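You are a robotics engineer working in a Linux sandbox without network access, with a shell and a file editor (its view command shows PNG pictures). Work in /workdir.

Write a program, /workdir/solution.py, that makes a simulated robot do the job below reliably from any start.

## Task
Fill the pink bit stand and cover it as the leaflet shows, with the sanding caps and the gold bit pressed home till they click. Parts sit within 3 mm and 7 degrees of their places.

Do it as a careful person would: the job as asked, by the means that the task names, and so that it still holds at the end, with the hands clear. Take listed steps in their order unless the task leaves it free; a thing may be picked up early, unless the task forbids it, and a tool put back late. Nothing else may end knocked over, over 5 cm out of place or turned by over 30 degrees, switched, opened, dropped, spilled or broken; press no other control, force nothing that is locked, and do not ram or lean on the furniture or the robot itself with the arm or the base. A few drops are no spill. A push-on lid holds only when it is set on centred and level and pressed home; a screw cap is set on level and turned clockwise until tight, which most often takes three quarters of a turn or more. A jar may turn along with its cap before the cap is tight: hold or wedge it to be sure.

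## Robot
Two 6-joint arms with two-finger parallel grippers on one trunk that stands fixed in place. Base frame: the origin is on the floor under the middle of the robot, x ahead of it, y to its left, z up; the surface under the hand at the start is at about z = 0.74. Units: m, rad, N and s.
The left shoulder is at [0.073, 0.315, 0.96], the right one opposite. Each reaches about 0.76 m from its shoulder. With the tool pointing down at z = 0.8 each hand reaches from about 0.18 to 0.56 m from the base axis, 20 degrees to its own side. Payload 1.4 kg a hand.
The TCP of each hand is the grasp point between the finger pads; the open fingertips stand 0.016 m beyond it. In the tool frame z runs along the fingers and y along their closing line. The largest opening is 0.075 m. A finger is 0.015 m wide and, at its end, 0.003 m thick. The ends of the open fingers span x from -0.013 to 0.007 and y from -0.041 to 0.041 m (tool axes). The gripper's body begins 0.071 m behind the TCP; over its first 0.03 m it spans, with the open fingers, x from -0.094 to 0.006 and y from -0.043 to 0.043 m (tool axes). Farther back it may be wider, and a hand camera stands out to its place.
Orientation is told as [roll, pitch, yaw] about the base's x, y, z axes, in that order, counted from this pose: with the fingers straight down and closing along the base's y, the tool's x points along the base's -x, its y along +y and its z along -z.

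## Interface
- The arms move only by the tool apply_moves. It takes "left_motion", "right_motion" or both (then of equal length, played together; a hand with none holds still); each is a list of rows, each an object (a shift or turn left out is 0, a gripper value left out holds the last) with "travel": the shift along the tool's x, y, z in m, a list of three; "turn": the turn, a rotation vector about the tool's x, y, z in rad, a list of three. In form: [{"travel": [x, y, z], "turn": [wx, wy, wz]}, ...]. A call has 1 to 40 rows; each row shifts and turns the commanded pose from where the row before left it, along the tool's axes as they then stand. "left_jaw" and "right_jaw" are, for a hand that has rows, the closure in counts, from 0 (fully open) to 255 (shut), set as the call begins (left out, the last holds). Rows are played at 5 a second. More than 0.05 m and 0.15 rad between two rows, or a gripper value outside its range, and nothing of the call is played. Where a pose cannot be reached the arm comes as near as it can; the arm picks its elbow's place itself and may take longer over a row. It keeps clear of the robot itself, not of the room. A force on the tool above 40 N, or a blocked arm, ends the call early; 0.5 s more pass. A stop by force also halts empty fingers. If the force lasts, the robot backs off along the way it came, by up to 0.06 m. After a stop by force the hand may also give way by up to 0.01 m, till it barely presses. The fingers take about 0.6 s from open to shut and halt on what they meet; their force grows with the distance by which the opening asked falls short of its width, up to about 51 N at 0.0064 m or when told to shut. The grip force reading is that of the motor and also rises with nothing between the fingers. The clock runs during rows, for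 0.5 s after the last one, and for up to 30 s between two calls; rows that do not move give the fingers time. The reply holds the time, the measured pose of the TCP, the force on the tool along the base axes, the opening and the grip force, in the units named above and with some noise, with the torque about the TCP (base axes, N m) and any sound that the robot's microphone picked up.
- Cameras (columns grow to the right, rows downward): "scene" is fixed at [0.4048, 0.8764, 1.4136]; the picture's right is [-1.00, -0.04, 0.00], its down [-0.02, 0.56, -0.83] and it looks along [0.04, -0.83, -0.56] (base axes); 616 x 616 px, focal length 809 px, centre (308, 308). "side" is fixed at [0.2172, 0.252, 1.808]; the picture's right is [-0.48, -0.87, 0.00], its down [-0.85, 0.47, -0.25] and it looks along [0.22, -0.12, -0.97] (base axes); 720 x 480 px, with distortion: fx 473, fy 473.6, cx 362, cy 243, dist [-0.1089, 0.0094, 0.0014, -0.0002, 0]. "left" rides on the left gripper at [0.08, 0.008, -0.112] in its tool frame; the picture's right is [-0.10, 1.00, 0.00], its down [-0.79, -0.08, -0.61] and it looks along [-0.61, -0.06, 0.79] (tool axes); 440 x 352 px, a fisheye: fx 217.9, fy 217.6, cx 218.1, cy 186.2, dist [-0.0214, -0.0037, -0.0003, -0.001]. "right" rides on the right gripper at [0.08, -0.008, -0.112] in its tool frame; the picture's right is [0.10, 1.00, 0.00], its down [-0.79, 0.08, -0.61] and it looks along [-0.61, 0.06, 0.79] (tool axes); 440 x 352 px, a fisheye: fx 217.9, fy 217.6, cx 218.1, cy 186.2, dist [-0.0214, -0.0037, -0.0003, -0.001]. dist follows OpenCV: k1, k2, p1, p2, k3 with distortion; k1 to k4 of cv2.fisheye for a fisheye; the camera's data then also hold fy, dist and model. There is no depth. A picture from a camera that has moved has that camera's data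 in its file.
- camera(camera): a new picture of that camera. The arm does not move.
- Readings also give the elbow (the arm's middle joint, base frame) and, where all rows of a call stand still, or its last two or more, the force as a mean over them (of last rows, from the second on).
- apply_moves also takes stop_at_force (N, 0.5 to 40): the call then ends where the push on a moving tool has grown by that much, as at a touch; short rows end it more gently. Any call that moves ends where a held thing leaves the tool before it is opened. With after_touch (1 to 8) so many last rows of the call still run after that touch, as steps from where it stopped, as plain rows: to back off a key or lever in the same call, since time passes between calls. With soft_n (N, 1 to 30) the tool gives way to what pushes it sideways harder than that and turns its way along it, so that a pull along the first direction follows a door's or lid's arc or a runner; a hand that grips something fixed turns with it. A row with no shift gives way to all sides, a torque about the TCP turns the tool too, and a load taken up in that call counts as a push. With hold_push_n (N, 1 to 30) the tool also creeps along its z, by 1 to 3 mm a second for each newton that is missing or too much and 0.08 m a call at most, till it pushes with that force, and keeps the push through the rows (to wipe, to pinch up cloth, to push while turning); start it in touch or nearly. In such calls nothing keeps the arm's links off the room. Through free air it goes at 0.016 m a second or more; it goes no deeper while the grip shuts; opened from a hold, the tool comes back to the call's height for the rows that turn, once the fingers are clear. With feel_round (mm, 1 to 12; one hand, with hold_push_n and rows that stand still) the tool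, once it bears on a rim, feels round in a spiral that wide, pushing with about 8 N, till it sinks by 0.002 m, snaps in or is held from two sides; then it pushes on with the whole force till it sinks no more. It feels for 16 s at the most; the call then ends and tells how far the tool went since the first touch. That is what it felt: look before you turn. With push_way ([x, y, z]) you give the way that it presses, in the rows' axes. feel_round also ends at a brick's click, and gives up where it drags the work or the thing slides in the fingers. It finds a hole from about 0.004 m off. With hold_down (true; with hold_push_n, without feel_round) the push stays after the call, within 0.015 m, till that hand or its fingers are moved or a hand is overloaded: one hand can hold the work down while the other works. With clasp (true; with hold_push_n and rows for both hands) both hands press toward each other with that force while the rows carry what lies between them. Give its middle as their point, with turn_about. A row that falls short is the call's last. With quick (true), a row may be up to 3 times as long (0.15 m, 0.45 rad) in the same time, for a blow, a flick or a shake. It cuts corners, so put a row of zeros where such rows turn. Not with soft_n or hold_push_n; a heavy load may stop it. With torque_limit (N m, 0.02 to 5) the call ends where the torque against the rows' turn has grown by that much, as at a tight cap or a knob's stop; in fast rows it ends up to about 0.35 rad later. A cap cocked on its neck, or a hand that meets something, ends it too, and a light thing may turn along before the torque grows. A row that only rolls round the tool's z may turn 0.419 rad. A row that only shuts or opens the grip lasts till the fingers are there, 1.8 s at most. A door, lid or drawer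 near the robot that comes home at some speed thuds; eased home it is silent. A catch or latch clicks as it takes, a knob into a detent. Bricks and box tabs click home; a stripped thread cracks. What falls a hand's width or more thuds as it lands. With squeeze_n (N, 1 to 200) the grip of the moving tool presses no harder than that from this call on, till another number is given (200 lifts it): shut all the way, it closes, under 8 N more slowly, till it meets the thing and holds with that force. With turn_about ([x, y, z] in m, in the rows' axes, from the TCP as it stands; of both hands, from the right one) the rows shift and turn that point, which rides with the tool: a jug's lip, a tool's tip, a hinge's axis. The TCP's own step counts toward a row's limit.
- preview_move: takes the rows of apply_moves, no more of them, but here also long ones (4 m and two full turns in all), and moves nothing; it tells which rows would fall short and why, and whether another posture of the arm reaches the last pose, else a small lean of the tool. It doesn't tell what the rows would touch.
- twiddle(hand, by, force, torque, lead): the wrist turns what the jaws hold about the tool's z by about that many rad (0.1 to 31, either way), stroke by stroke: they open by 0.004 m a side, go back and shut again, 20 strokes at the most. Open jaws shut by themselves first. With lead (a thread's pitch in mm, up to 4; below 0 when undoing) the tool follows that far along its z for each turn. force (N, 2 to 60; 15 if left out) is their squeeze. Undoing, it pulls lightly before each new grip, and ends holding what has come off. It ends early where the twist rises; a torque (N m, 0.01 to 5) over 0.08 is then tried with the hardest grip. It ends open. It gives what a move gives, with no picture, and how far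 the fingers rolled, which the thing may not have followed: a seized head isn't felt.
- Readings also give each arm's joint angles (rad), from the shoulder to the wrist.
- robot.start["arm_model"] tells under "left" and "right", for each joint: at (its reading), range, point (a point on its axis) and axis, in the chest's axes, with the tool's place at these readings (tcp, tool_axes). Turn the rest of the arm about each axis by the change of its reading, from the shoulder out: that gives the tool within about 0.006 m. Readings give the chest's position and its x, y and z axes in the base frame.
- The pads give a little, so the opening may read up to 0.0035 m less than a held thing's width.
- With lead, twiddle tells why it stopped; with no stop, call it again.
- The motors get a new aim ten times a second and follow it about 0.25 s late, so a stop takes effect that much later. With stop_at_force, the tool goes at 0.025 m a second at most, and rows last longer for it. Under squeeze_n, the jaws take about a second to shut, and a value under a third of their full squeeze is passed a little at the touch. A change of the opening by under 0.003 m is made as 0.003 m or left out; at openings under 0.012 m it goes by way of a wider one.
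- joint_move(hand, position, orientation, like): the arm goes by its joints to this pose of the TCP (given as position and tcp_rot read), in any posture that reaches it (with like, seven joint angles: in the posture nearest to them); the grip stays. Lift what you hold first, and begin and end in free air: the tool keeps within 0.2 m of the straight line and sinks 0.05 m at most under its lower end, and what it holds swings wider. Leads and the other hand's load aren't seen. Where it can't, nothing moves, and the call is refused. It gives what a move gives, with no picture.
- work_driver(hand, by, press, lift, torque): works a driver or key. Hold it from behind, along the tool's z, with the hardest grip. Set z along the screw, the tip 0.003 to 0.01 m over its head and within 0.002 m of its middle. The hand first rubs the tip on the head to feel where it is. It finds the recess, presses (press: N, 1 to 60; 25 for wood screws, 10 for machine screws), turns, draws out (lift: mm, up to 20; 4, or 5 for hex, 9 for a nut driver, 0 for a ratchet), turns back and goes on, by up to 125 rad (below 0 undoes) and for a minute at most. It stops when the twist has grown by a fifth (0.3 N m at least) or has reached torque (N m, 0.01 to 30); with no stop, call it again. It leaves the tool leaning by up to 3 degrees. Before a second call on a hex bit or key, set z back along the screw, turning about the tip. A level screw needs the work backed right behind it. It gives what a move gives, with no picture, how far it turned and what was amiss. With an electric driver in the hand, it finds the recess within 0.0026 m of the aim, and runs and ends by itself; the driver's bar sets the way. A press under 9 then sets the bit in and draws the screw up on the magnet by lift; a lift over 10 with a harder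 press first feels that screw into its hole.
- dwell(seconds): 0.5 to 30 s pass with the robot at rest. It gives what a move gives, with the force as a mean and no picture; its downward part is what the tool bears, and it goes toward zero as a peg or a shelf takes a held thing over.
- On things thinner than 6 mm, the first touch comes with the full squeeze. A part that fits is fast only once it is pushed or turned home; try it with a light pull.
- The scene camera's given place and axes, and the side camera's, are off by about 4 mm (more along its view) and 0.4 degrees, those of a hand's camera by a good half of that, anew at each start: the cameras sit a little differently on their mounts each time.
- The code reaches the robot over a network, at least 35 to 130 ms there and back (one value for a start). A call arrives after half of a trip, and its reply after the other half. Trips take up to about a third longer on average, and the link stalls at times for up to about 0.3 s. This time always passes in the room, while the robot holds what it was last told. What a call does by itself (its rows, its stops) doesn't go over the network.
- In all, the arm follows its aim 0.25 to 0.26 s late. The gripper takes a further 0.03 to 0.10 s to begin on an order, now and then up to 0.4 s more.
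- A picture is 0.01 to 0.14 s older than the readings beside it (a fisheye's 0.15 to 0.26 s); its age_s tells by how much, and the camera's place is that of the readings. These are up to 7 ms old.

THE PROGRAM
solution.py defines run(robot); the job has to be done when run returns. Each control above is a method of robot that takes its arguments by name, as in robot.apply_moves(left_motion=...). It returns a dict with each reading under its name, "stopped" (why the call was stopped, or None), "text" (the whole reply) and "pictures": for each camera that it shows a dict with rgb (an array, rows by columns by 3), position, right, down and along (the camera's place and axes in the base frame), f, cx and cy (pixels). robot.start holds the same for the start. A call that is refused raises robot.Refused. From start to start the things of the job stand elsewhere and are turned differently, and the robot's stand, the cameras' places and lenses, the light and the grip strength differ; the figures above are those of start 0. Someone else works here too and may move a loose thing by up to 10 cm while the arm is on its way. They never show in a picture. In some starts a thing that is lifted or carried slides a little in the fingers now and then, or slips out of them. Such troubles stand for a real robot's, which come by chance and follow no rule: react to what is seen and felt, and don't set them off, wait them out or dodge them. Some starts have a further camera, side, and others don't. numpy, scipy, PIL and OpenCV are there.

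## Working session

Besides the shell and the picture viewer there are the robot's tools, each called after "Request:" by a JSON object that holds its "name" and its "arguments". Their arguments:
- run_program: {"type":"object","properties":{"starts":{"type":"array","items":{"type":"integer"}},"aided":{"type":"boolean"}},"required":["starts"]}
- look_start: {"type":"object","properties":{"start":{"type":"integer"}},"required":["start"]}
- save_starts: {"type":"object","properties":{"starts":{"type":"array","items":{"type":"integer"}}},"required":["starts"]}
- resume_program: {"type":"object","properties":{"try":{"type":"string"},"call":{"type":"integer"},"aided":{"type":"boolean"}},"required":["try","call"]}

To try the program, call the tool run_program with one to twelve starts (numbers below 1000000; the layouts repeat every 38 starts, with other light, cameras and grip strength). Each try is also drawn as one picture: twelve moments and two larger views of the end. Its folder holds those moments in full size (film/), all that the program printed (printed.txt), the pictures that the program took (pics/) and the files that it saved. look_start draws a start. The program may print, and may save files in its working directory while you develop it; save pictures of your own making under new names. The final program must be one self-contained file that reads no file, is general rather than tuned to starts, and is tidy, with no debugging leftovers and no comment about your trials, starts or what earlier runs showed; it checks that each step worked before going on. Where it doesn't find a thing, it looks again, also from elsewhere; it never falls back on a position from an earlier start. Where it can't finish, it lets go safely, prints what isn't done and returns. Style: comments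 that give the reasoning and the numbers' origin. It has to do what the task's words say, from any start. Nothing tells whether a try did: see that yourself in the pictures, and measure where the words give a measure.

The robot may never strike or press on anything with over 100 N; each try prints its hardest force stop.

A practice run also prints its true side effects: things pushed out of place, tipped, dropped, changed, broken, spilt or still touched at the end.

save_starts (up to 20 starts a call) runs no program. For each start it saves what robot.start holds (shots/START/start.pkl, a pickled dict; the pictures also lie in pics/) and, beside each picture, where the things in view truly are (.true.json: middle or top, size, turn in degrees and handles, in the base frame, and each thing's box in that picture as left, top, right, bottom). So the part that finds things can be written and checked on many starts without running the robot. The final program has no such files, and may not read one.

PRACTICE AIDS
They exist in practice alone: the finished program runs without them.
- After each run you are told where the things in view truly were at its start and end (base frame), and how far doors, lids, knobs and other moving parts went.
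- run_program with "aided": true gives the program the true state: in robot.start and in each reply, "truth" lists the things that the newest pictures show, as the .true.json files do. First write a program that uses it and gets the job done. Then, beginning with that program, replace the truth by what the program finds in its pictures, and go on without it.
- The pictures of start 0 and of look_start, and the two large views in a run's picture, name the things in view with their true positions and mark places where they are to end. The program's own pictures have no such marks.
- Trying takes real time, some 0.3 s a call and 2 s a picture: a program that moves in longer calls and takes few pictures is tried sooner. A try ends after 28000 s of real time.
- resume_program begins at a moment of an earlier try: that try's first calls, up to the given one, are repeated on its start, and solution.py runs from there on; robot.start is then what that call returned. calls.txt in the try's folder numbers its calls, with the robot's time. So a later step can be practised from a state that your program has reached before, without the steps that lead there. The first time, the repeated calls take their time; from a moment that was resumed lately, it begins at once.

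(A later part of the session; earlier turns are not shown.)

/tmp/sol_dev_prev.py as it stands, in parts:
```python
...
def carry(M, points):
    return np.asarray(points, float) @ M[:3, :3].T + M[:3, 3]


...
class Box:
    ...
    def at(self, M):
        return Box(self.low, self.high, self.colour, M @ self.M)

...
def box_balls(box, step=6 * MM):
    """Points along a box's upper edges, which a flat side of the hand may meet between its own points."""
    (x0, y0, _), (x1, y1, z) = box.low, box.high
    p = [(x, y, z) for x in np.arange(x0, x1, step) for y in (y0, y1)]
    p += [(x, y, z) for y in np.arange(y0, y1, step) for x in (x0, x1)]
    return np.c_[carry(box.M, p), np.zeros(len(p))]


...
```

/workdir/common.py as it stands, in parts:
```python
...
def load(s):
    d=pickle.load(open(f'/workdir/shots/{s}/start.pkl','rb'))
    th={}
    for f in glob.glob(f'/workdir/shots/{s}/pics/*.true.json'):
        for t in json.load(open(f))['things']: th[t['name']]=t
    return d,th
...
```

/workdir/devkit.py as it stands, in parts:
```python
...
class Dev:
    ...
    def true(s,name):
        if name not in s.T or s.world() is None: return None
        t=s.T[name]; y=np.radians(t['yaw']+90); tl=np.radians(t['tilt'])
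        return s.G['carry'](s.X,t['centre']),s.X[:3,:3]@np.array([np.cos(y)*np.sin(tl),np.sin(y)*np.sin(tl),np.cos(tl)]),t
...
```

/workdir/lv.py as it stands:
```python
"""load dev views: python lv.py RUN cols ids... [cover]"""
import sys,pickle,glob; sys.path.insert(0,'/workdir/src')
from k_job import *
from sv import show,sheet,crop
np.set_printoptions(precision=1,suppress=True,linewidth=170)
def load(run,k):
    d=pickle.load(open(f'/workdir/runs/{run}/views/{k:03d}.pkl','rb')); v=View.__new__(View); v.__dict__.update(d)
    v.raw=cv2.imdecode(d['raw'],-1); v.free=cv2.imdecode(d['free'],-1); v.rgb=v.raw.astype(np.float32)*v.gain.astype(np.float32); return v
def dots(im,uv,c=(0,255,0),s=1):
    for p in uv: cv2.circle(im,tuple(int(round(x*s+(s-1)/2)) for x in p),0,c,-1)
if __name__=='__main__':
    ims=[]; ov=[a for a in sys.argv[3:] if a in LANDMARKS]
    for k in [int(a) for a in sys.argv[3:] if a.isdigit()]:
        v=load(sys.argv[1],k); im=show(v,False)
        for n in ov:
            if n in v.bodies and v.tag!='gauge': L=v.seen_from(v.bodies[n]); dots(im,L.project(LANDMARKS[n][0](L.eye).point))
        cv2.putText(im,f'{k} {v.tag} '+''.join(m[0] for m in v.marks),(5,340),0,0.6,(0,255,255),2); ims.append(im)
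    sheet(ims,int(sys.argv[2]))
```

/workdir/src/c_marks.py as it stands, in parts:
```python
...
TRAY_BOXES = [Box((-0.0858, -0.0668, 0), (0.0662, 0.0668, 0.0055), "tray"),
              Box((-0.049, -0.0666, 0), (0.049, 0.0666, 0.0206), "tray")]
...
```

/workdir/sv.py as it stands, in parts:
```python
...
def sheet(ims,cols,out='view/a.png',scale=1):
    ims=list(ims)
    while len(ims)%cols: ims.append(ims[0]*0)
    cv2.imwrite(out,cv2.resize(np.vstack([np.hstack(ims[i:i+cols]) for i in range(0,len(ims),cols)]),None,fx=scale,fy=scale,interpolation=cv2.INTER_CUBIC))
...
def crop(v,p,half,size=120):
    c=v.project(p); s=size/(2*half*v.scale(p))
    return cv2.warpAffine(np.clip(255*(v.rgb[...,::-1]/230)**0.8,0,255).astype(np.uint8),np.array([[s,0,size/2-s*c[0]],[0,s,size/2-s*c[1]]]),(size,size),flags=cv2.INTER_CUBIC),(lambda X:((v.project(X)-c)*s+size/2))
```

```bash
cd /workdir && grep -v "tray share" runs/044_start3/log.txt | awk '/orange 3 t/{f=1} /orange 5 t/{f=0} f' | tail -n +50 | grep -v "^  \[v.*look" | cut -c1-260 | head -50; python lv.py 044_start3 3 112 113 114 115 116 119 120 121 122
```

```text
draw t 712 ahead -0.0 drawn 0.0 F [-3.1, 1.9, 0.6] pin 17.5 op 11.3 tilt 0.41 true [0.46, 0.25, 0.769] 0 ref [0.524, 0.184, 0.766]
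draw t 720 ahead 0.7 drawn 0.3 F [0.1, -2.3, -2.8] pin 13.4 op 11.3 tilt 0.5 true [0.46, 0.251, 0.771] 0 ref [0.523, 0.184, 0.765]
draw t 729 ahead 0.7 drawn 1.7 F [0.3, 0.4, -5.7] pin 16.2 op 11.0 tilt 0.46 true [0.462, 0.251, 0.774] 2 ref [0.525, 0.184, 0.765]
draw t 737 ahead 1.0 drawn 2.8 F [3.9, 0.6, -5.0] pin 14.2 op 10.8 tilt 0.19 true [0.468, 0.25, 0.775] 6 ref [0.528, 0.181, 0.765]
draw t 746 ahead 1.1 drawn 4.1 F [2.4, 0.6, -5.2] pin 14.2 op 10.6 tilt 0.05 true [0.467, 0.25, 0.776] 6 ref [0.528, 0.181, 0.765]
draw t 754 ahead 1.4 drawn 4.9 F [4.4, -1.0, -8.8] pin 14.0 op 10.4 tilt 0.15 true [0.467, 0.249, 0.776] 5 ref [0.528, 0.181, 0.765]
draw t 763 ahead 1.2 drawn 6.2 F [0.3, 0.0, -10.2] pin 13.7 op 10.4 tilt 0.27 true [0.467, 0.249, 0.777] 5 ref [0.528, 0.181, 0.765]
draw t 771 ahead 2.0 drawn 6.5 F [0.2, -0.4, -10.6] pin 14.3 op 10.4 tilt 0.13 true [0.467, 0.25, 0.778] 5 ref [0.528, 0.181, 0.765]
draw t 780 ahead 0.9 drawn 9.6 F [0.9, -0.6, -11.5] pin 13.6 op 10.6 tilt 0.33 true [0.464, 0.25, 0.779] 3 ref [0.526, 0.183, 0.765]
draw t 788 ahead 1.0 drawn 10.6 F [4.8, -0.3, -7.6] pin 14.0 op 10.6 tilt 0.3 true [0.466, 0.25, 0.779] 6 ref [0.526, 0.182, 0.765]
draw t 797 ahead 0.5 drawn 13.7 F [4.5, -0.3, -7.2] pin 14.0 op 10.6 tilt 0.58 true [0.466, 0.251, 0.78] 7 ref [0.525, 0.183, 0.765]
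draw t 805 ahead 0.7 drawn 15.7 F [2.7, 0.1, -7.5] pin 13.9 op 10.6 tilt 0.4 true [0.465, 0.251, 0.78] 8 ref [0.525, 0.183, 0.765]
draw t 814 ahead 1.6 drawn 16.4 F [-0.1, -0.5, -10.7] pin 14.1 op 10.6 tilt 0.07 true [0.467, 0.25, 0.78] 10 ref [0.526, 0.181, 0.765]
draw t 822 ahead 1.9 drawn 16.9 F [4.6, -0.2, -9.0] pin 13.8 op 10.6 tilt 0.23 true [0.467, 0.25, 0.781] 9 ref [0.526, 0.181, 0.765]
draw t 830 ahead 2.2 drawn 17.4 F [2.2, -1.5, -12.8] pin 13.6 op 10.6 tilt 0.21 true [0.467, 0.25, 0.781] 9 ref [0.526, 0.181, 0.766]
draw t 839 ahead 0.9 drawn 26.0 F [2.0, -0.2, -2.7] pin 13.8 op 10.6 tilt 0.21 true [0.459, 0.248, 0.79] 11 ref [0.525, 0.182, 0.766]
draw t 847 ahead 0.3 drawn 30.8 F [1.9, 0.5, -1.4] pin 14.1 op 10.6 tilt 0.16 true [0.46, 0.248, 0.795] 11 ref [0.525, 0.182, 0.766]
  [v116 gauge r  call 376]
  gauge orange 0.44 foot shift [34.9  0.  -7.3] swing 15
  [v117 gauge r  call 380]
  gauge orange 0.4 foot shift [13.2  0.  -2.3] swing 11
  [v118 gauge r  call 384]
  gauge orange 0.43 foot shift [27.   0.   7.3] swing 21
!!!!! SETBACK how the orange is held is not to be seen
lay orange left risk 0.15 slant -11 w 12.0 open 18 z [-0.34, 0.83, -0.44] foot [-5.6  0.  37.3] h [1.5]
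===== orange 4 t 909.8
lost orange
  fit red m0.39 [432, 135, 777] [0.0, 0.0, 1.0] err [ 1.   0.7 -2.1] tilt 2
  fit medium cap m0.34 [569, 165, 746] [-1.0, 0.08, 0.01] err [163.7  -3.4  -8.6] tilt 0
  fit large cap m0.39 [407, 169, 756] [-0.25, 0.46, 0.85] 
  fit small mandrel m0.38 [450, 143, 764] [0.57, -0.82, 0.09] err [-52.4  14.2  -3.5] tilt 3
  fit medium mandrel m0.57 [400, 158, 799] [-0.99, 0.03, -0.16] err [-15.   -7.9  32.8] tilt 2
  fit gold m0.63 [455, 120, 788] [0.52, -0.86, 0.02] 
  fit yellow m0.49 [522, 84, 746] [-1.0, -0.05, 0.01] err [-1.8 -0.8 -0. ] tilt 90
  fit pink m0.66 [500, 108, 781] [0.0, 0.0, 1.0] err [ 1.4 -0.6 -1.1] tilt 2
  fit small cap m0.48 [576, 164, 745] [-0.7, 0.72, 0.0] err [ 0.7 -1.4 -0.2] tilt 90
  fit medium cap m0.60 [405, 169, 755] [0.0, 0.0, 1.0] err [0.6 0.2 0. ] tilt 0
  fit large cap m0.62 [408, 126, 758] [0.0, 0.0, 1.0] 
  fit small mandrel m0.57 [495, 140, 779] [0.0, 0.0, 1.0] err [ 0.2 -0.3 -1.1] tilt 3
  fit medium mandrel m0.64 [431, 166, 781] [0.0, 0.0, 1.0] err [ 1.9 -0.  -1.1] tilt 2
  fit large mandrel m0.72 [372, 126, 746] [0.0, 1.0, 0.03] err [ 0.8 -0.3 -1.9] tilt 93
  fit gold m0.70 [466, 103, 778] [0.0, 0.0, 1.0] 
   <<< ["right hand out of reach, approached as far as the arm can: row 12 (row 12: the arm would meet the robot's body; short by 0.007 m and 0.105 rad)"]
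!!!!! SETBACK the right arm stopped: out of reach
!!!!! SETBACK the orange is not to be found
```

View /workdir/view/a.png

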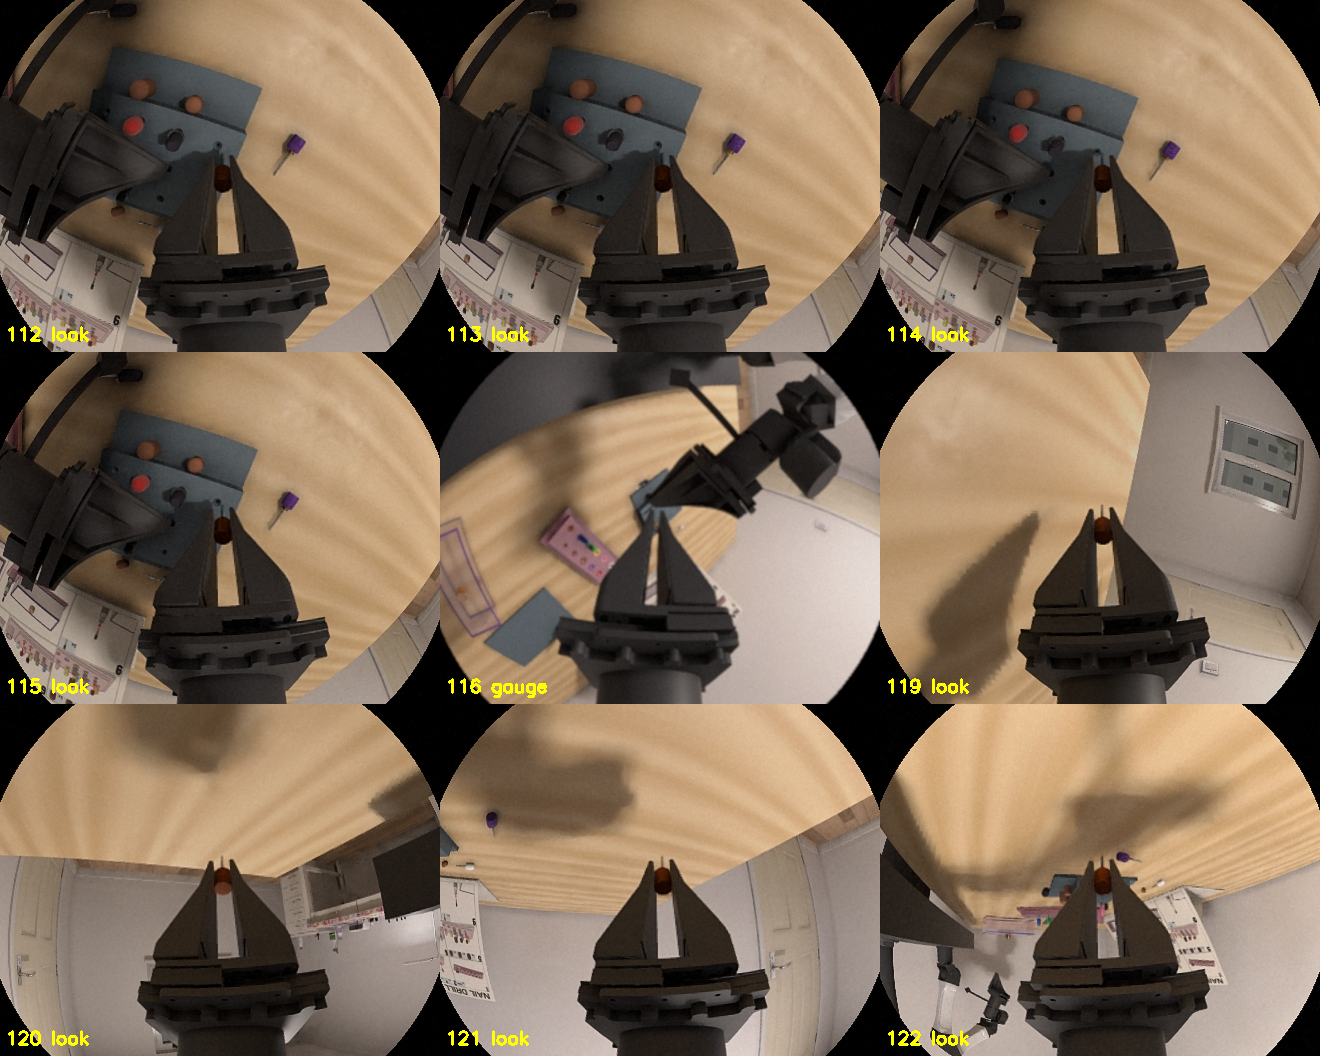

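```bash
cd /workdir && grep -v "tray share" runs/044_start12/log.txt | awk '/green 1 t/{f=1} /orange 1 t/{f=0} f' | grep -v "^  \[v.*look" | cut -c1-200 | head -70; grep -v "tray share" runs/044_start12/log.txt | awk '/green 3 t/{f=1} /orange 5 t/{f=0} f' | grep "^draw" | awk 'NR%10==1' | cut -c1-200; python lv.py 044_start12 3 22 26 30 36 42 48 52 54 55 tray
```

```text
===== green 1 t 89.5
  fit green m0.84 [503, 236, 779] [0.0, 0.0, 1.0] err [-2.5  1.4  0.3] tilt 2
options [(np.float64(0.01), 'green', True)]
take green left risk 0.01 slant -1 w 12.0 open 29 z [-0.01, -0.02, -1.0] foot [-2.2  0.  37.8] h [27.1]
recheck 0.74 1.0 [-0.4 -0.8  0. ] ['tray', 'stand']
miss [ 0.2 -0.   0.7] push 1.1
  [v21 down l  call 48]
width 10.7 planned 12.0
draw t 127 ahead 0.0 drawn -0.0 F [-0.9, -0.1, 1.7] pin 0.2 op 10.7 tilt 0.37 true [0.495, 0.231, 0.767] 2 ref [0.57, 0.269, 0.766]
draw t 136 ahead 0.9 drawn 2.4 F [0.0, -0.3, 1.2] pin -0.3 op 10.7 tilt 0.54 true [0.495, 0.23, 0.77] 0 ref [0.571, 0.265, 0.765]
draw t 144 ahead 0.5 drawn 5.0 F [-0.2, 1.1, 2.2] pin 0.0 op 10.5 tilt 0.64 true [0.494, 0.232, 0.772] 2 ref [0.569, 0.266, 0.766]
draw t 153 ahead 0.8 drawn 5.5 F [-2.3, 1.4, -2.6] pin -0.2 op 10.7 tilt 1.03 true [0.495, 0.231, 0.773] 5 ref [0.568, 0.266, 0.766]
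draw t 162 ahead 2.2 drawn 5.1 F [1.8, -0.3, -0.2] pin 0.8 op 10.5 tilt 0.76 true [0.494, 0.232, 0.773] 6 ref [0.566, 0.267, 0.766]
draw t 170 ahead 2.2 drawn 6.6 F [-0.1, 0.9, -2.8] pin 0.2 op 10.5 tilt 0.76 true [0.496, 0.23, 0.774] 4 ref [0.549, 0.292, 0.766]
draw t 179 ahead 2.2 drawn 6.0 F [1.7, -0.7, -0.5] pin 0.2 op 10.3 tilt 0.76 true [0.495, 0.23, 0.774] 1 ref [0.546, 0.293, 0.766]
draw t 187 ahead 2.2 drawn 5.1 F [1.0, -0.2, -0.4] pin 0.8 op 10.5 tilt 0.76 true [0.494, 0.229, 0.774] 1 ref [0.546, 0.292, 0.766]
draw t 196 ahead 2.2 drawn 4.3 F [0.7, -0.9, 0.8] pin 0.9 op 10.3 tilt 0.76 true [0.494, 0.228, 0.774] 2 ref [0.546, 0.291, 0.766]
draw t 204 ahead 2.2 drawn 3.6 F [0.0, -0.5, 3.7] pin -0.4 op 10.3 tilt 0.76 true [0.493, 0.226, 0.774] 3 ref [0.546, 0.289, 0.766]
draw t 213 ahead 2.2 drawn 2.7 F [1.2, -0.9, 5.6] pin 0.6 op 10.5 tilt 0.76 true [0.494, 0.225, 0.773] 4 ref [0.547, 0.289, 0.766]
draw t 222 ahead 2.2 drawn 1.6 F [0.6, -0.3, 6.6] pin -0.3 op 10.5 tilt 0.76 true [0.495, 0.225, 0.773] 4 ref [0.547, 0.288, 0.766]
draw t 230 ahead 2.2 drawn 0.4 F [-0.9, -0.1, 7.9] pin 0.5 op 10.5 tilt 0.76 true [0.495, 0.224, 0.772] 4 ref [0.547, 0.288, 0.765]
draw t 239 ahead 2.2 drawn -1.0 F [0.2, -0.9, 9.6] pin 0.4 op 10.5 tilt 0.76 true [0.495, 0.224, 0.771] 4 ref [0.547, 0.287, 0.765]
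draw t 248 ahead 2.2 drawn -2.3 F [0.5, -0.8, 10.7] pin 0.7 op 10.5 tilt 0.76 true [0.495, 0.224, 0.77] 4 ref [0.548, 0.287, 0.765]
draw t 256 ahead 2.2 drawn -3.7 F [0.6, 0.2, 11.0] pin -0.2 op 10.5 tilt 0.76 true [0.495, 0.223, 0.769] 4 ref [0.548, 0.287, 0.765]
draw t 265 ahead 2.2 drawn -5.3 F [0.3, -0.2, 11.2] pin 0.3 op 10.5 tilt 0.76 true [0.496, 0.223, 0.768] 4 ref [0.548, 0.287, 0.765]
draw t 273 ahead 2.2 drawn -10.0 F [0.0, -0.6, 8.0] pin 0.2 op 10.5 tilt 0.76 true [0.496, 0.222, 0.767] 3 ref [0.549, 0.286, 0.765]
draw t 282 ahead 2.2 drawn -10.5 F [-1.3, 0.4, 7.8] pin 0.0 op 11.3 tilt 0.76 true [0.495, 0.222, 0.767] 5 ref [0.547, 0.285, 0.765]
draw t 291 ahead 2.2 drawn -10.7 F [0.1, -0.8, 12.7] pin -0.1 op 11.1 tilt 0.76 true [0.495, 0.221, 0.768] 5 ref [0.546, 0.284, 0.765]
draw t 299 ahead 2.2 drawn -11.1 F [0.7, -1.2, 14.7] pin 0.0 op 11.3 tilt 0.76 true [0.496, 0.216, 0.768] 4 ref [0.545, 0.281, 0.765]
draw t 308 ahead 2.2 drawn -11.4 F [0.2, -1.3, 16.6] pin 0.6 op 11.3 tilt 0.76 true [0.496, 0.216, 0.769] 4 ref [0.545, 0.281, 0.765]
draw t 316 ahead 2.2 drawn -11.6 F [0.2, 0.6, 18.1] pin 0.0 op 10.5 tilt 0.76 true [0.497, 0.215, 0.769] 4 ref [0.545, 0.28, 0.766]
draw t 325 ahead 2.2 drawn -12.0 F [0.4, 0.1, 20.1] pin 0.1 op 10.5 tilt 0.76 true [0.497, 0.214, 0.768] 4 ref [0.545, 0.278, 0.765]
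draw t 334 ahead 2.2 drawn -12.2 F [2.0, 0.7, 22.9] pin 0.4 op 11.3 tilt 0.76 true [0.5, 0.212, 0.768] 4 ref [0.547, 0.277, 0.766]
draw t 342 ahead 2.2 drawn -13.0 F [3.0, -0.8, 22.5] pin -0.7 op 10.7 tilt 0.76 true [0.508, 0.207, 0.768] 6 ref [0.55, 0.275, 0.765]
draw t 351 ahead 2.2 drawn -13.7 F [2.0, -0.1, 23.7] pin -0.4 op 10.7 tilt 0.76 true [0.509, 0.206, 0.767] 7 ref [0.55, 0.275, 0.765]
draw t 360 ahead 2.2 drawn -14.3 F [3.5, 0.2, 28.4] pin -0.2 op 10.7 tilt 0.76 true [0.509, 0.206, 0.767] 7 ref [0.55, 0.275, 0.765]
draw t 368 ahead 2.2 drawn -16.0 F [0.4, 0.1, 28.9] pin -0.4 op 10.7 tilt 0.76 true [0.509, 0.206, 0.767] 7 ref [0.55, 0.275, 0.765]
draw t 377 ahead 2.2 drawn -17.8 F [0.5, 0.3, 28.9] pin 0.7 op 10.7 tilt 0.76 true [0.509, 0.206, 0.767] 8 ref [0.55, 0.275, 0.765]
draw t 385 ahead 2.2 drawn -18.8 F [1.2, -0.4, 29.1] pin 0.5 op 10.7 tilt 0.76 true [0.509, 0.206, 0.767] 8 ref [0.55, 0.275, 0.765]
draw t 394 ahead 2.2 drawn -19.0 F [3.5, -0.1, 31.0] pin -0.3 op 10.7 tilt 0.76 true [0.509, 0.206, 0.767] 8 ref [0.55, 0.275, 0.765]
draw t 403 ahead 2.2 drawn -19.8 F [-0.1, 1.4, 35.7] pin 0.6 op 10.7 tilt 0.76 true [0.509, 0.206, 0.767] 8 ref [0.55, 0.275, 0.765]
draw t 411 ahead 2.2 drawn -20.2 F [-1.6, 1.2, 37.1] pin 0.0 op 10.7 tilt 0.76 true [0.509, 0.206, 0.767] 9 ref [0.55, 0.275, 0.765]
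   << 117 ['stopped in row 2 (left hand): the force on the tool passed its limit at 40 N (the readings are from after the stop); the commanded pose is now the measured one'] stopped in row 2 (left han
!!!!! SETBACK the left arm stopped: stopped in row 2 (left hand): the force on the tool passed its limit at 40 N (the readings are from after the stop); the commanded pose is now the measured one
!!!!! SETBACK the green has to be taken anew
draw t 1282 ahead 0.0 drawn 0.0 F [0.0, -0.1, 1.7] pin 14.4 op 12.4 tilt 0.46 true [0.517, 0.206, 0.767] 13 ref [0.544, 0.283, 0.765]
draw t 1368 ahead 7.1 drawn 1.8 F [1.5, -0.3, -1.9] pin 15.1 op 10.5 tilt 3.47 true [0.516, 0.205, 0.775] 2 ref [0.544, 0.281, 0.77]
draw t 1454 ahead 6.1 drawn 4.1 F [2.4, -0.6, -1.9] pin 15.2 op 10.5 tilt 2.96 true [0.515, 0.205, 0.776] 2 ref [0.544, 0.28, 0.77]
draw t 1540 ahead 7.0 drawn 5.2 F [-0.5, 1.3, -1.3] pin 15.6 op 10.5 tilt 3.73 true [0.515, 0.204, 0.779] 3 ref [0.544, 0.28, 0.77]
draw t 1626 ahead 6.4 drawn 6.9 F [-2.2, 0.2, -1.8] pin 14.4 op 10.5 tilt 3.36 true [0.515, 0.204, 0.78] 3 ref [0.544, 0.28, 0.77]
draw t 1712 ahead 7.0 drawn 8.7 F [2.8, -1.1, -1.8] pin 14.6 op 10.5 tilt 3.57 true [0.516, 0.204, 0.781] 3 ref [0.544, 0.28, 0.77]
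draw t 1798 ahead 6.6 drawn 10.0 F [6.5, -1.1, -2.0] pin 14.5 op 10.5 tilt 3.03 true [0.516, 0.204, 0.782] 3 ref [0.544, 0.28, 0.77]
draw t 1884 ahead 7.8 drawn 11.8 F [-3.7, 1.3, -1.3] pin 13.6 op 10.5 tilt 3.8 true [0.516, 0.204, 0.785] 3 ref [0.543, 0.28, 0.771]
draw t 1970 ahead 6.1 drawn 13.7 F [-0.3, 0.7, -1.7] pin 13.5 op 10.5 tilt 3.17 true [0.516, 0.204, 0.785] 3 ref [0.543, 0.28, 0.77]
draw t 2056 ahead 6.8 drawn 14.5 F [1.5, -0.8, -3.3] pin 14.5 op 10.5 tilt 3.08 true [0.521, 0.204, 0.787] 5 ref [0.55, 0.28, 0.77]
draw t 2142 ahead 6.7 drawn 15.1 F [1.3, -0.1, -2.3] pin 13.5 op 10.5 tilt 2.98 true [0.52, 0.203, 0.787] 5 ref [0.55, 0.281, 0.77]
draw t 2228 ahead 7.2 drawn 15.3 F [-1.8, 0.0, -2.8] pin 13.5 op 10.5 tilt 3.52 true [0.52, 0.203, 0.788] 5 ref [0.551, 0.282, 0.77]
draw t 2314 ahead 6.8 drawn 15.8 F [-1.4, 0.3, -2.1] pin 12.7 op 10.5 tilt 3.19 true [0.518, 0.202, 0.788] 5 ref [0.55, 0.283, 0.77]
draw t 2399 ahead 7.5 drawn 16.6 F [-3.3, 1.2, -2.1] pin 14.6 op 10.5 tilt 3.66 true [0.52, 0.203, 0.789] 5 ref [0.552, 0.285, 0.771]
draw t 2485 ahead 6.7 drawn 16.7 F [0.0, 0.2, -1.1] pin 13.9 op 10.5 tilt 3.46 true [0.518, 0.202, 0.789] 5 ref [0.55, 0.286, 0.77]
draw t 2571 ahead 6.4 drawn 16.9 F [1.1, 0.0, -2.4] pin 13.2 op 10.5 tilt 3.24 true [0.517, 0.203, 0.789] 5 ref [0.549, 0.288, 0.77]
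```

View /workdir/view/a.png

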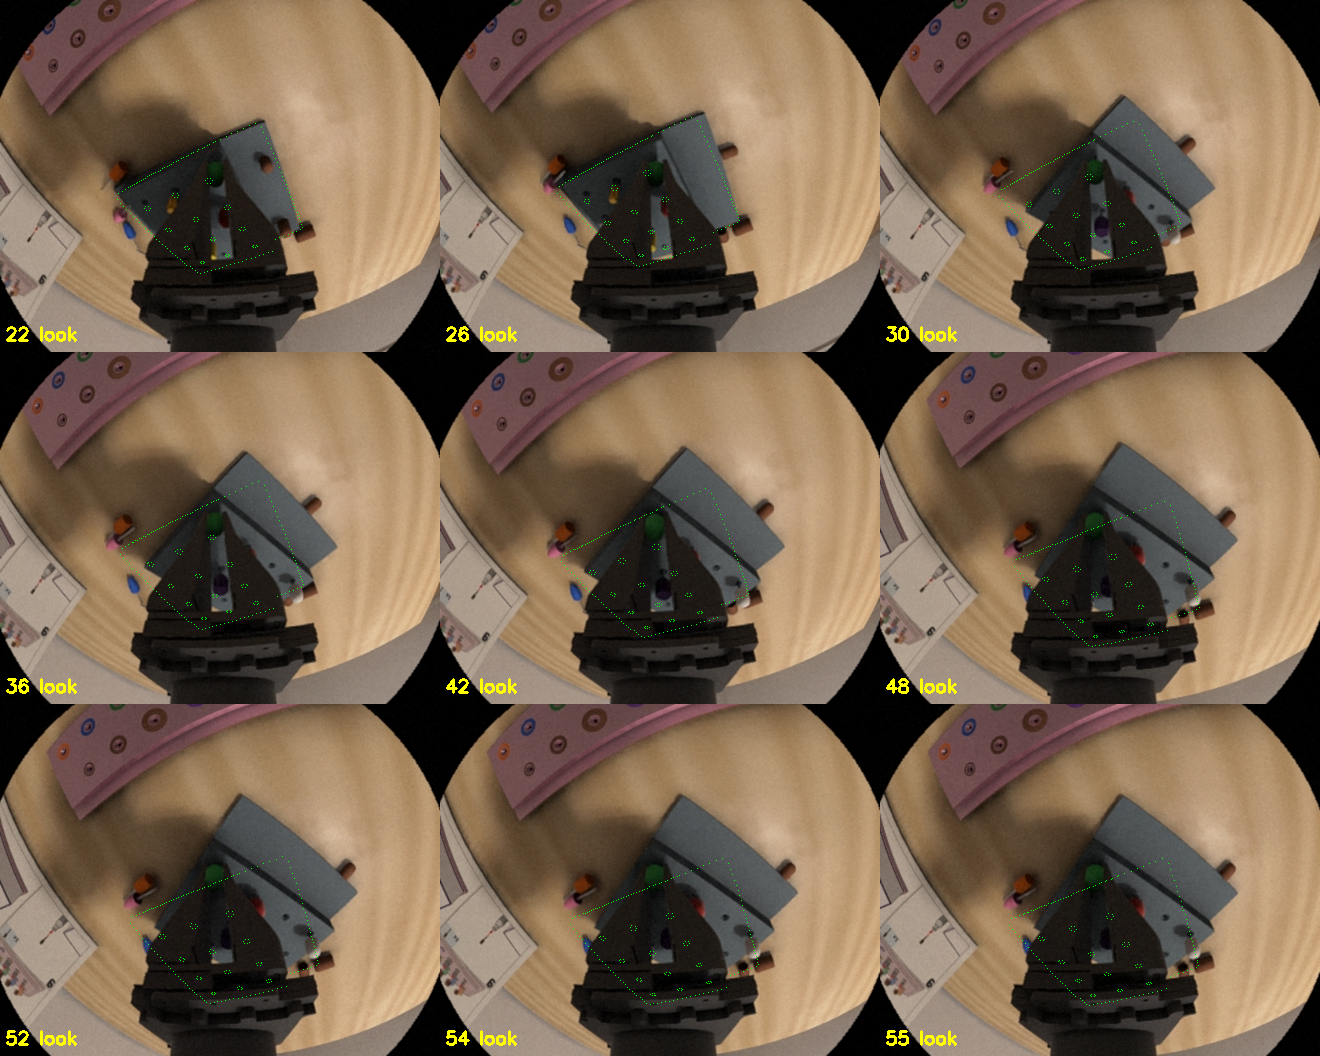

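```bash
cd /workdir && grep -n "large mandrel" runs/044_start23/log.txt | cut -c1-200 | head -40; awk '/large mandrel 1 t/{f=1} /large mandrel 2 t/{f=0} f' runs/044_start23/log.txt | cut -c1-200 | head -60; python - <<'E'
import json,glob
for f in glob.glob('/workdir/shots/23/pics/*scene.true.json'):
    for t in json.load(open(f))['things']: print(t['name'],t['centre'],t['yaw'],t['tilt'])
E
```

```text
37:  fit large mandrel m0.25 [522, 173, 780] [-0.01, 0.41, 0.91] err [-11.5 -88.8   1.3] tilt 179
61:lost large mandrel
226:  gauge large mandrel 0.85 foot shift [0.  0.  1.1] swing 0
239:  fit large mandrel m0.66 [536, 264, 748] [-0.5, -0.78, -0.38] err [  9.4  18.4 -12.6] tilt 179
263:  gauge large mandrel 0.72 foot shift [-4.4  0.   5.1] swing -9
271:===== large mandrel 1 t 850.5
275:lost large mandrel
280:  fit large mandrel m0.30 [555, 158, 746] [0.02, -1.0, -0.01] err [ 22.8 -85.6 -17.5] tilt 179
284:lost large mandrel
288:  fit large mandrel m0.33 [450, 222, 796] [0.6, -0.59, 0.53] err [-90.7 -27.   25. ] tilt 179
292:lost large mandrel
296:  fit large mandrel m0.31 [460, 155, 783] [0.0, 0.0, 1.0] err [ -71.9 -102.5    5.5] tilt 179
300:lost large mandrel
311:  fit large mandrel m0.30 [408, 206, 745] [-0.24, 0.97, 0.02] err [-121.1  -64.3  -18.9] tilt 179
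315:lost large mandrel
325:  fit large mandrel m0.36 [168, 168, 798] [-0.04, -1.0, 0.07] err [-363.8  -75.6   33.3] tilt 179
329:lost large mandrel
339:  fit large mandrel m0.35 [471, 7, 793] [0.85, -0.45, -0.27] err [ -72.6 -244.6   33. ] tilt 179
343:lost large mandrel
350:  fit large mandrel m0.42 [372, -219, 797] [-0.2, -0.97, 0.11] err [-156.9 -462.8   31.2] tilt 179
354:lost large mandrel
358:  fit large mandrel m0.68 [518, -366, 752] [0.12, -0.99, -0.05] err [ -15.6 -609.6  -11.2] tilt 179
362:  fit large mandrel m0.31 [453, -399, 754] [-0.19, 0.84, -0.52] err [ -76.2 -667.4   -2.6] tilt 179
363:options [(inf, 'large mandrel', True), (np.float64(0.31), 'large mandrel', False)]
364:take large mandrel right risk 0.21 slant 174 w 2.4 open 26 z [0.19, 0.69, -0.7] foot [2.2 0.  9.1] h [4.5]
370:!!!!! SETBACK the fingers did not close on the large mandrel
371:===== large mandrel 2 t 1219.0
375:  fit large mandrel m0.36 [459, -400, 745] [0.28, -0.96, -0.01] err [ -77.3 -644.2  -18.4] tilt 179
376:options [(np.float64(1.83), 'large mandrel', True), (np.float64(1.92), 'large mandrel', False)]
377:!!!!! SETBACK no way to take the large mandrel
378:===== large mandrel 3 t 1236.0
382:lost large mandrel
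393:  fit large mandrel m0.30 [467, -414, 747] [0.57, -0.8, -0.18] err [ -72.4 -660.3  -14.3] tilt 179
397:lost large mandrel
401:  fit large mandrel m0.40 [459, -390, 753] [-0.21, 0.97, 0.13] err [ -70.1 -660.6  -12.6] tilt 179
405:lost large mandrel
409:  fit large mandrel m0.50 [447, -360, 749] [-0.27, 0.96, 0.08] err [ -81.8 -631.   -16.5] tilt 179
413:lost large mandrel
420:  fit large mandrel m0.48 [146, -242, 788] [0.65, 0.64, 0.41] err [-395.  -508.5   18.2] tilt 179
421:lost large mandrel
===== large mandrel 1 t 850.5
  [v122 look l  call 481]
  [v123 look l t call 483]
  [v124 look l t call 485]
lost large mandrel
  [v125 look l t call 487]
  [v126 look l t call 489]
  [v127 look l t call 491]
  [v128 look l t call 493]
  fit large mandrel m0.30 [555, 158, 746] [0.02, -1.0, -0.01] err [ 22.8 -85.6 -17.5] tilt 179
  [v129 look l t call 495]
  [v130 look l t call 497]
  [v131 look l ts call 499]
lost large mandrel
  [v132 look l t call 501]
  [v133 look l  call 503]
  [v134 look l t call 505]
  fit large mandrel m0.33 [450, 222, 796] [0.6, -0.59, 0.53] err [-90.7 -27.   25. ] tilt 179
  [v135 look l t call 507]
  [v136 look l t call 509]
  [v137 look l t call 511]
lost large mandrel
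  [v138 look l t call 513]
  [v139 look l ts call 515]
  [v140 look l ts call 517]
  fit large mandrel m0.31 [460, 155, 783] [0.0, 0.0, 1.0] err [ -71.9 -102.5    5.5] tilt 179
  [v141 look l ts call 519]
  [v142 look l t call 521]
  [v143 look l t call 523]
lost large mandrel
  [v144 look l s call 525]
  [v145 look l t call 527]
  [v146 look l ts call 529]
  fit purple m0.68 [571, 154, 746] [0.05, 1.0, 0.02] err [-0.2  0.4 -0.1] tilt 90
  [v147 look l ts call 531]
  [v148 look l t call 533]
  [v149 look l t call 535]
  fit small cap m0.60 [423, 147, 753] [0.0, 0.0, 1.0] err [-0.4 -0.7 -0.1] tilt 0
  fit medium cap m0.43 [392, 198, 746] [0.5, 0.87, 0.0] err [-0.4 -0.7  0.3] tilt 90
  fit large cap m0.51 [413, 186, 753] [-0.79, 0.61, 0.0] 
  fit large mandrel m0.30 [408, 206, 745] [-0.24, 0.97, 0.02] err [-121.1  -64.3  -18.9] tilt 179
  [v150 look l t call 537]
  [v151 look l t call 539]
  [v152 look l t call 541]
lost large mandrel
  [v153 look l  call 543]
  [v154 look l  call 545]
  [v155 look l t call 547]
  [v156 look l t call 549]
  [v157 look l  call 551]
  [v158 look l t call 553]
  [v159 look l t call 555]
  [v160 look l t call 557]
  [v161 look l t call 559]
  fit large mandrel m0.36 [168, 168, 798] [-0.04, -1.0, 0.07] err [-363.8  -75.6   33.3] tilt 179
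  [v162 look l s call 561]
  [v163 look l t call 563]
  [v164 look l t call 565]
lost large mandrel
  [v165 look l st call 567]
bit stand [0.499, -0.08, 0.765] -9.0 0
orange polisher [0.49, 0.174, 0.767] -90.0 0
blue polisher [0.582, 0.182, 0.746] 86.0 90
green polisher [0.341, 0.28, 0.746] 101.0 90
yellow polisher [0.55, 0.031, 0.746] -71.0 90
pink polisher [0.447, 0.267, 0.746] 110.0 90
white polisher [0.458, 0.238, 0.767] -90.0 0
small mandrel [0.522, 0.174, 0.765] -90.0 0
medium mandrel [0.558, 0.221, 0.747] 70.0 95
large mandrel [0.527, 0.263, 0.766] 172.0 179
purple brush bit [0.568, 0.147, 0.746] 0.0 90
red felt bit [0.458, 0.174, 0.766] -90.0 0
drill handpiece [0.58, -0.228, 0.799] -85.0 0
clear dust cover [0.491, -0.324, 0.783] -76.0 0
small sanding cap [0.422, 0.15, 0.753] -90.0 0
medium sanding cap [0.388, 0.2, 0.746] 148.0 90
```

```bash
cd /workdir && cat crop.py sv.py; python lv.py 044_start23 3 11 12 13 14 15 16
```

```text
import sys,pickle,cv2,numpy as np
run=sys.argv[1]; x0,y0,x1,y1,k,cols=map(int,sys.argv[2].split(','))
ims=[]
for i in sys.argv[3:]:
    d=pickle.load(open(f'runs/{run}/views/{int(i):03d}.pkl','rb')); im=cv2.imdecode(d['raw'],1)[y0:y1,x0:x1,::-1]
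    im=cv2.resize(np.ascontiguousarray(im),None,fx=k,fy=k,interpolation=cv2.INTER_CUBIC); cv2.putText(im,i,(4,16),0,0.6,(0,255,255),2); ims.append(im)
while len(ims)%cols: ims.append(0*ims[0])
cv2.imwrite('view/a.png',np.vstack([np.hstack(ims[i:i+cols]) for i in range(0,len(ims),cols)]))
import sys,pickle,glob; sys.path.insert(0,'/workdir/src')
from f_rig import *
np.set_printoptions(precision=2,suppress=True,linewidth=170)
def survey(s):
    V,truth,T=pickle.load(open(sorted(glob.glob(f'/workdir/runs/*_start{s}/survey.pkl'))[-1],'rb'))
    for v in V: v.rgb=v.raw.astype(np.float32)*v.gain.astype(np.float32)
    return V,truth,T
def show(v,mask=True):
    im=np.clip(v.rgb*1.15,0,255)[...,::-1].astype(np.uint8).copy()
    if mask: cv2.drawContours(im,cv2.findContours(v.free,cv2.RETR_LIST,cv2.CHAIN_APPROX_NONE)[0],-1,(0,255,0),1)
    return im
def sheet(ims,cols,out='view/a.png',scale=1):
    ims=list(ims)
    while len(ims)%cols: ims.append(ims[0]*0)
    cv2.imwrite(out,cv2.resize(np.vstack([np.hstack(ims[i:i+cols]) for i in range(0,len(ims),cols)]),None,fx=scale,fy=scale,interpolation=cv2.INTER_CUBIC))
if __name__=='__main__':
    V,truth,T=survey(sys.argv[1]); sheet([show(v) for v in V[1:]],4)
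STARTS=[1,2,3,4,5,6,8,10,14,18,23,25,31,37]
def key(n): return n.replace(' polisher','').replace(' brush bit','').replace(' felt bit','').replace('sanding ','').replace('drill ','').replace('clear dust ','').replace('bit ','')
def truth_world(truth,T):
    """truth in the tracker's world, tied by the tray"""
    sm=truth['small mandrel']; yaw=(sm['yaw']+90)*DEG
    Tt=flat_frame(*sm['centre'][:2],yaw)@frame(None,(-0.032,0.016,0)); X=T.body('tray')@inverse(Tt)
    out={}
    for n,t in truth.items():
        y=(t['yaw']+90)*DEG; tl=t['tilt']*DEG
        out[key(n)]=(carry(X,t['centre']),X[:3,:3]@np.array([np.cos(y)*np.sin(tl),np.sin(y)*np.sin(tl),np.cos(tl)]),t)
    return out,X
def crop(v,p,half,size=120):
    c=v.project(p); s=size/(2*half*v.scale(p))
    return cv2.warpAffine(np.clip(255*(v.rgb[...,::-1]/230)**0.8,0,255).astype(np.uint8),np.array([[s,0,size/2-s*c[0]],[0,s,size/2-s*c[1]]]),(size,size),flags=cv2.INTER_CUBIC),(lambda X:((v.project(X)-c)*s+size/2))
```

View /workdir/view/a.png

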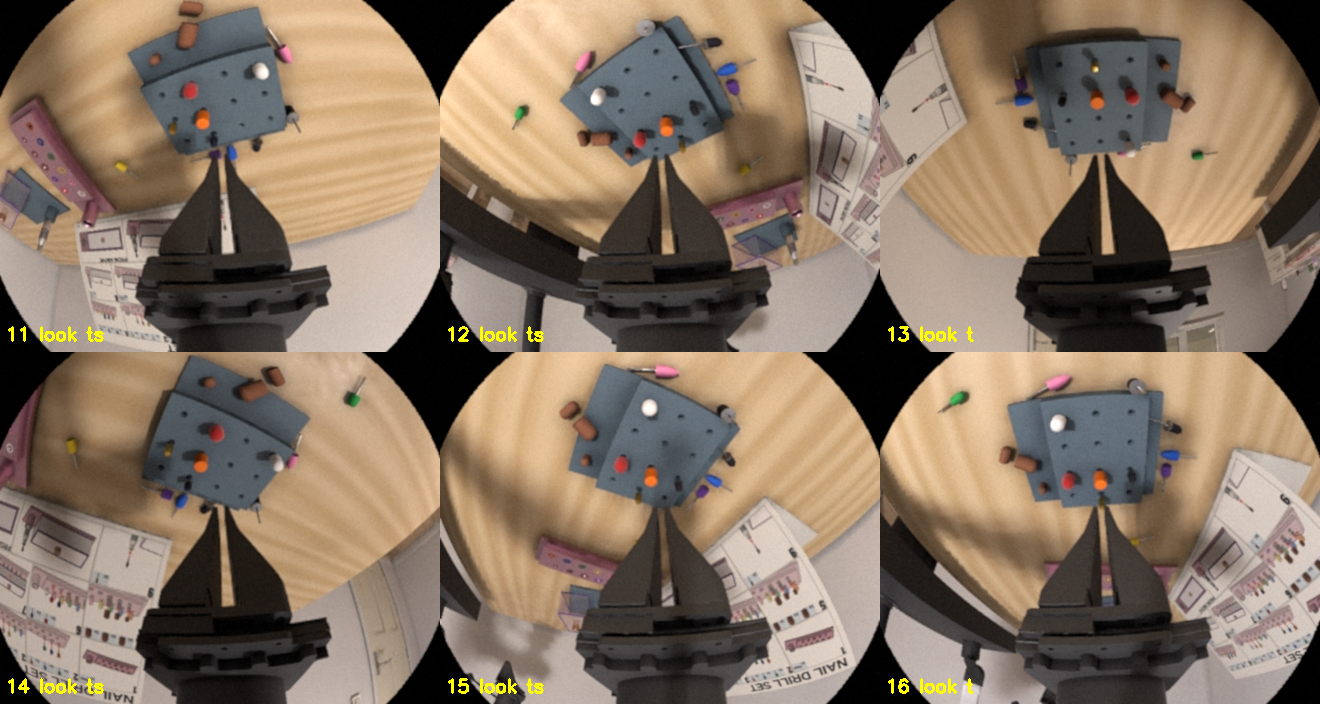

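```bash
cd /workdir && sed -n 228,262p runs/044_start23/log.txt | cut -c1-160; cat > zoom.py <<'E'
"""zoom.py RUN x,y,z half cols ids.. : crops round a true place"""
from lv import *
run=sys.argv[1]; p=np.array(eval(sys.argv[2]),float); half=float(sys.argv[3]); cols=int(sys.argv[4]); ims=[]
for k in sys.argv[5:]:
    v=load(run,int(k)); P=carry(v.X,p) if v.X is not None else p
    im,f=crop(v,P,half,1300//cols)
    if 'tray' in v.bodies:
        for b in TRAY_BOXES: dots(im,f(box_balls(b.at(v.bodies['tray']),0.003)[:,:3]))
    cv2.putText(im,k,(3,15),0,0.5,(0,255,255),1); ims.append(im)
sheet(ims,cols)
E
python zoom.py 044_start23 0.527,0.263,0.76 0.035 5 11 12 13 14 15 16 106 107 108 146 147 148 139 140 141; grep -n "TRAY_BOXES =" -A3 src/c_marks.py
```

```text
  [v102 look l s call 397]
  [v103 look l s call 399]
poke [ 0.5 -0.1] [ 1.7 -0.2] [0.3 0.3] depth 11.2 lag -0.2 push 0.8 
  [v104 look l s call 411]
  [v105 look l s call 413]
seat small mandrel 0.79 0.7 2.56 [-0.4  1.3 -2.7] 3
===== medium mandrel 1 t 744.4
  [v106 look l t call 415]
  [v107 look l t call 417]
  [v108 look l ts call 419]
  fit medium mandrel m0.57 [574, 209, 745] [0.93, -0.37, -0.04] err [-1.9  0.5 -1.6] tilt 95
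  fit large mandrel m0.66 [536, 264, 748] [-0.5, -0.78, -0.38] err [  9.4  18.4 -12.6] tilt 179
options [(np.float64(2.13), 'medium mandrel', True), (np.float64(0.17), 'medium mandrel', False)]
take medium mandrel left risk 0.07 slant 106 w 9.4 open 26 z [0.22, -0.07, -0.97] foot [36.4  0.   3.4] h [0.9]
  [v109 look l ts call 421]
recheck 0.42 1.0 [-0.4  0.8  0. ] ['tray', 'stand']
miss [-0.2 -0.3 -0.5] push -0.8
  [v110 down l  call 427]
width 9.5 planned 9.4
lay medium mandrel left risk 0.07 slant 106 w 9.4 open 15 z [-0.05, 0.27, -0.96] foot [36.4  0.   3.4] h [1.5]
  [v111 look l  call 432]
===== medium mandrel 2 t 784.9
  [v112 look l  call 442]
  [v113 look l t call 444]
  [v114 look l  call 446]
  fit medium mandrel m0.61 [348, 451, 745] [-0.14, 0.99, -0.06] err [-4.2 -0.1 -0.3] tilt 94
options [(np.float64(0.09), 'medium mandrel', True)]
take medium mandrel left risk 0.09 slant 57 w 9.4 open 25 z [0.08, -0.59, -0.8] foot [28.9  0.  32.3] h [1.]
  [v115 look l t call 448]
recheck 0.63 1.0 [2.  0.4 0. ] ['tray']
miss [-0.1  0.9 -1.8] push 8.8
  [v116 down l  call 454]
width 9.1 planned 9.4
  [v117 gauge r  call 461]
  gauge medium mandrel 0.91 foot shift [-4.5 -0.   4.8] swing -9
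25:TRAY_BOXES = [Box((-0.0858, -0.0668, 0), (0.0662, 0.0668, 0.0055), "tray"),
26-              Box((-0.049, -0.0666, 0), (0.049, 0.0666, 0.0206), "tray")]
27-TRAY_COLOUR = np.array([68.0, 77.0, 84.0])
28-TRAY_HOLES = grid(np.arange(-1, 2) * 0.032, np.arange(-1.5, 2) * 0.032, TRAY_TOP).reshape(-1, 3)
```

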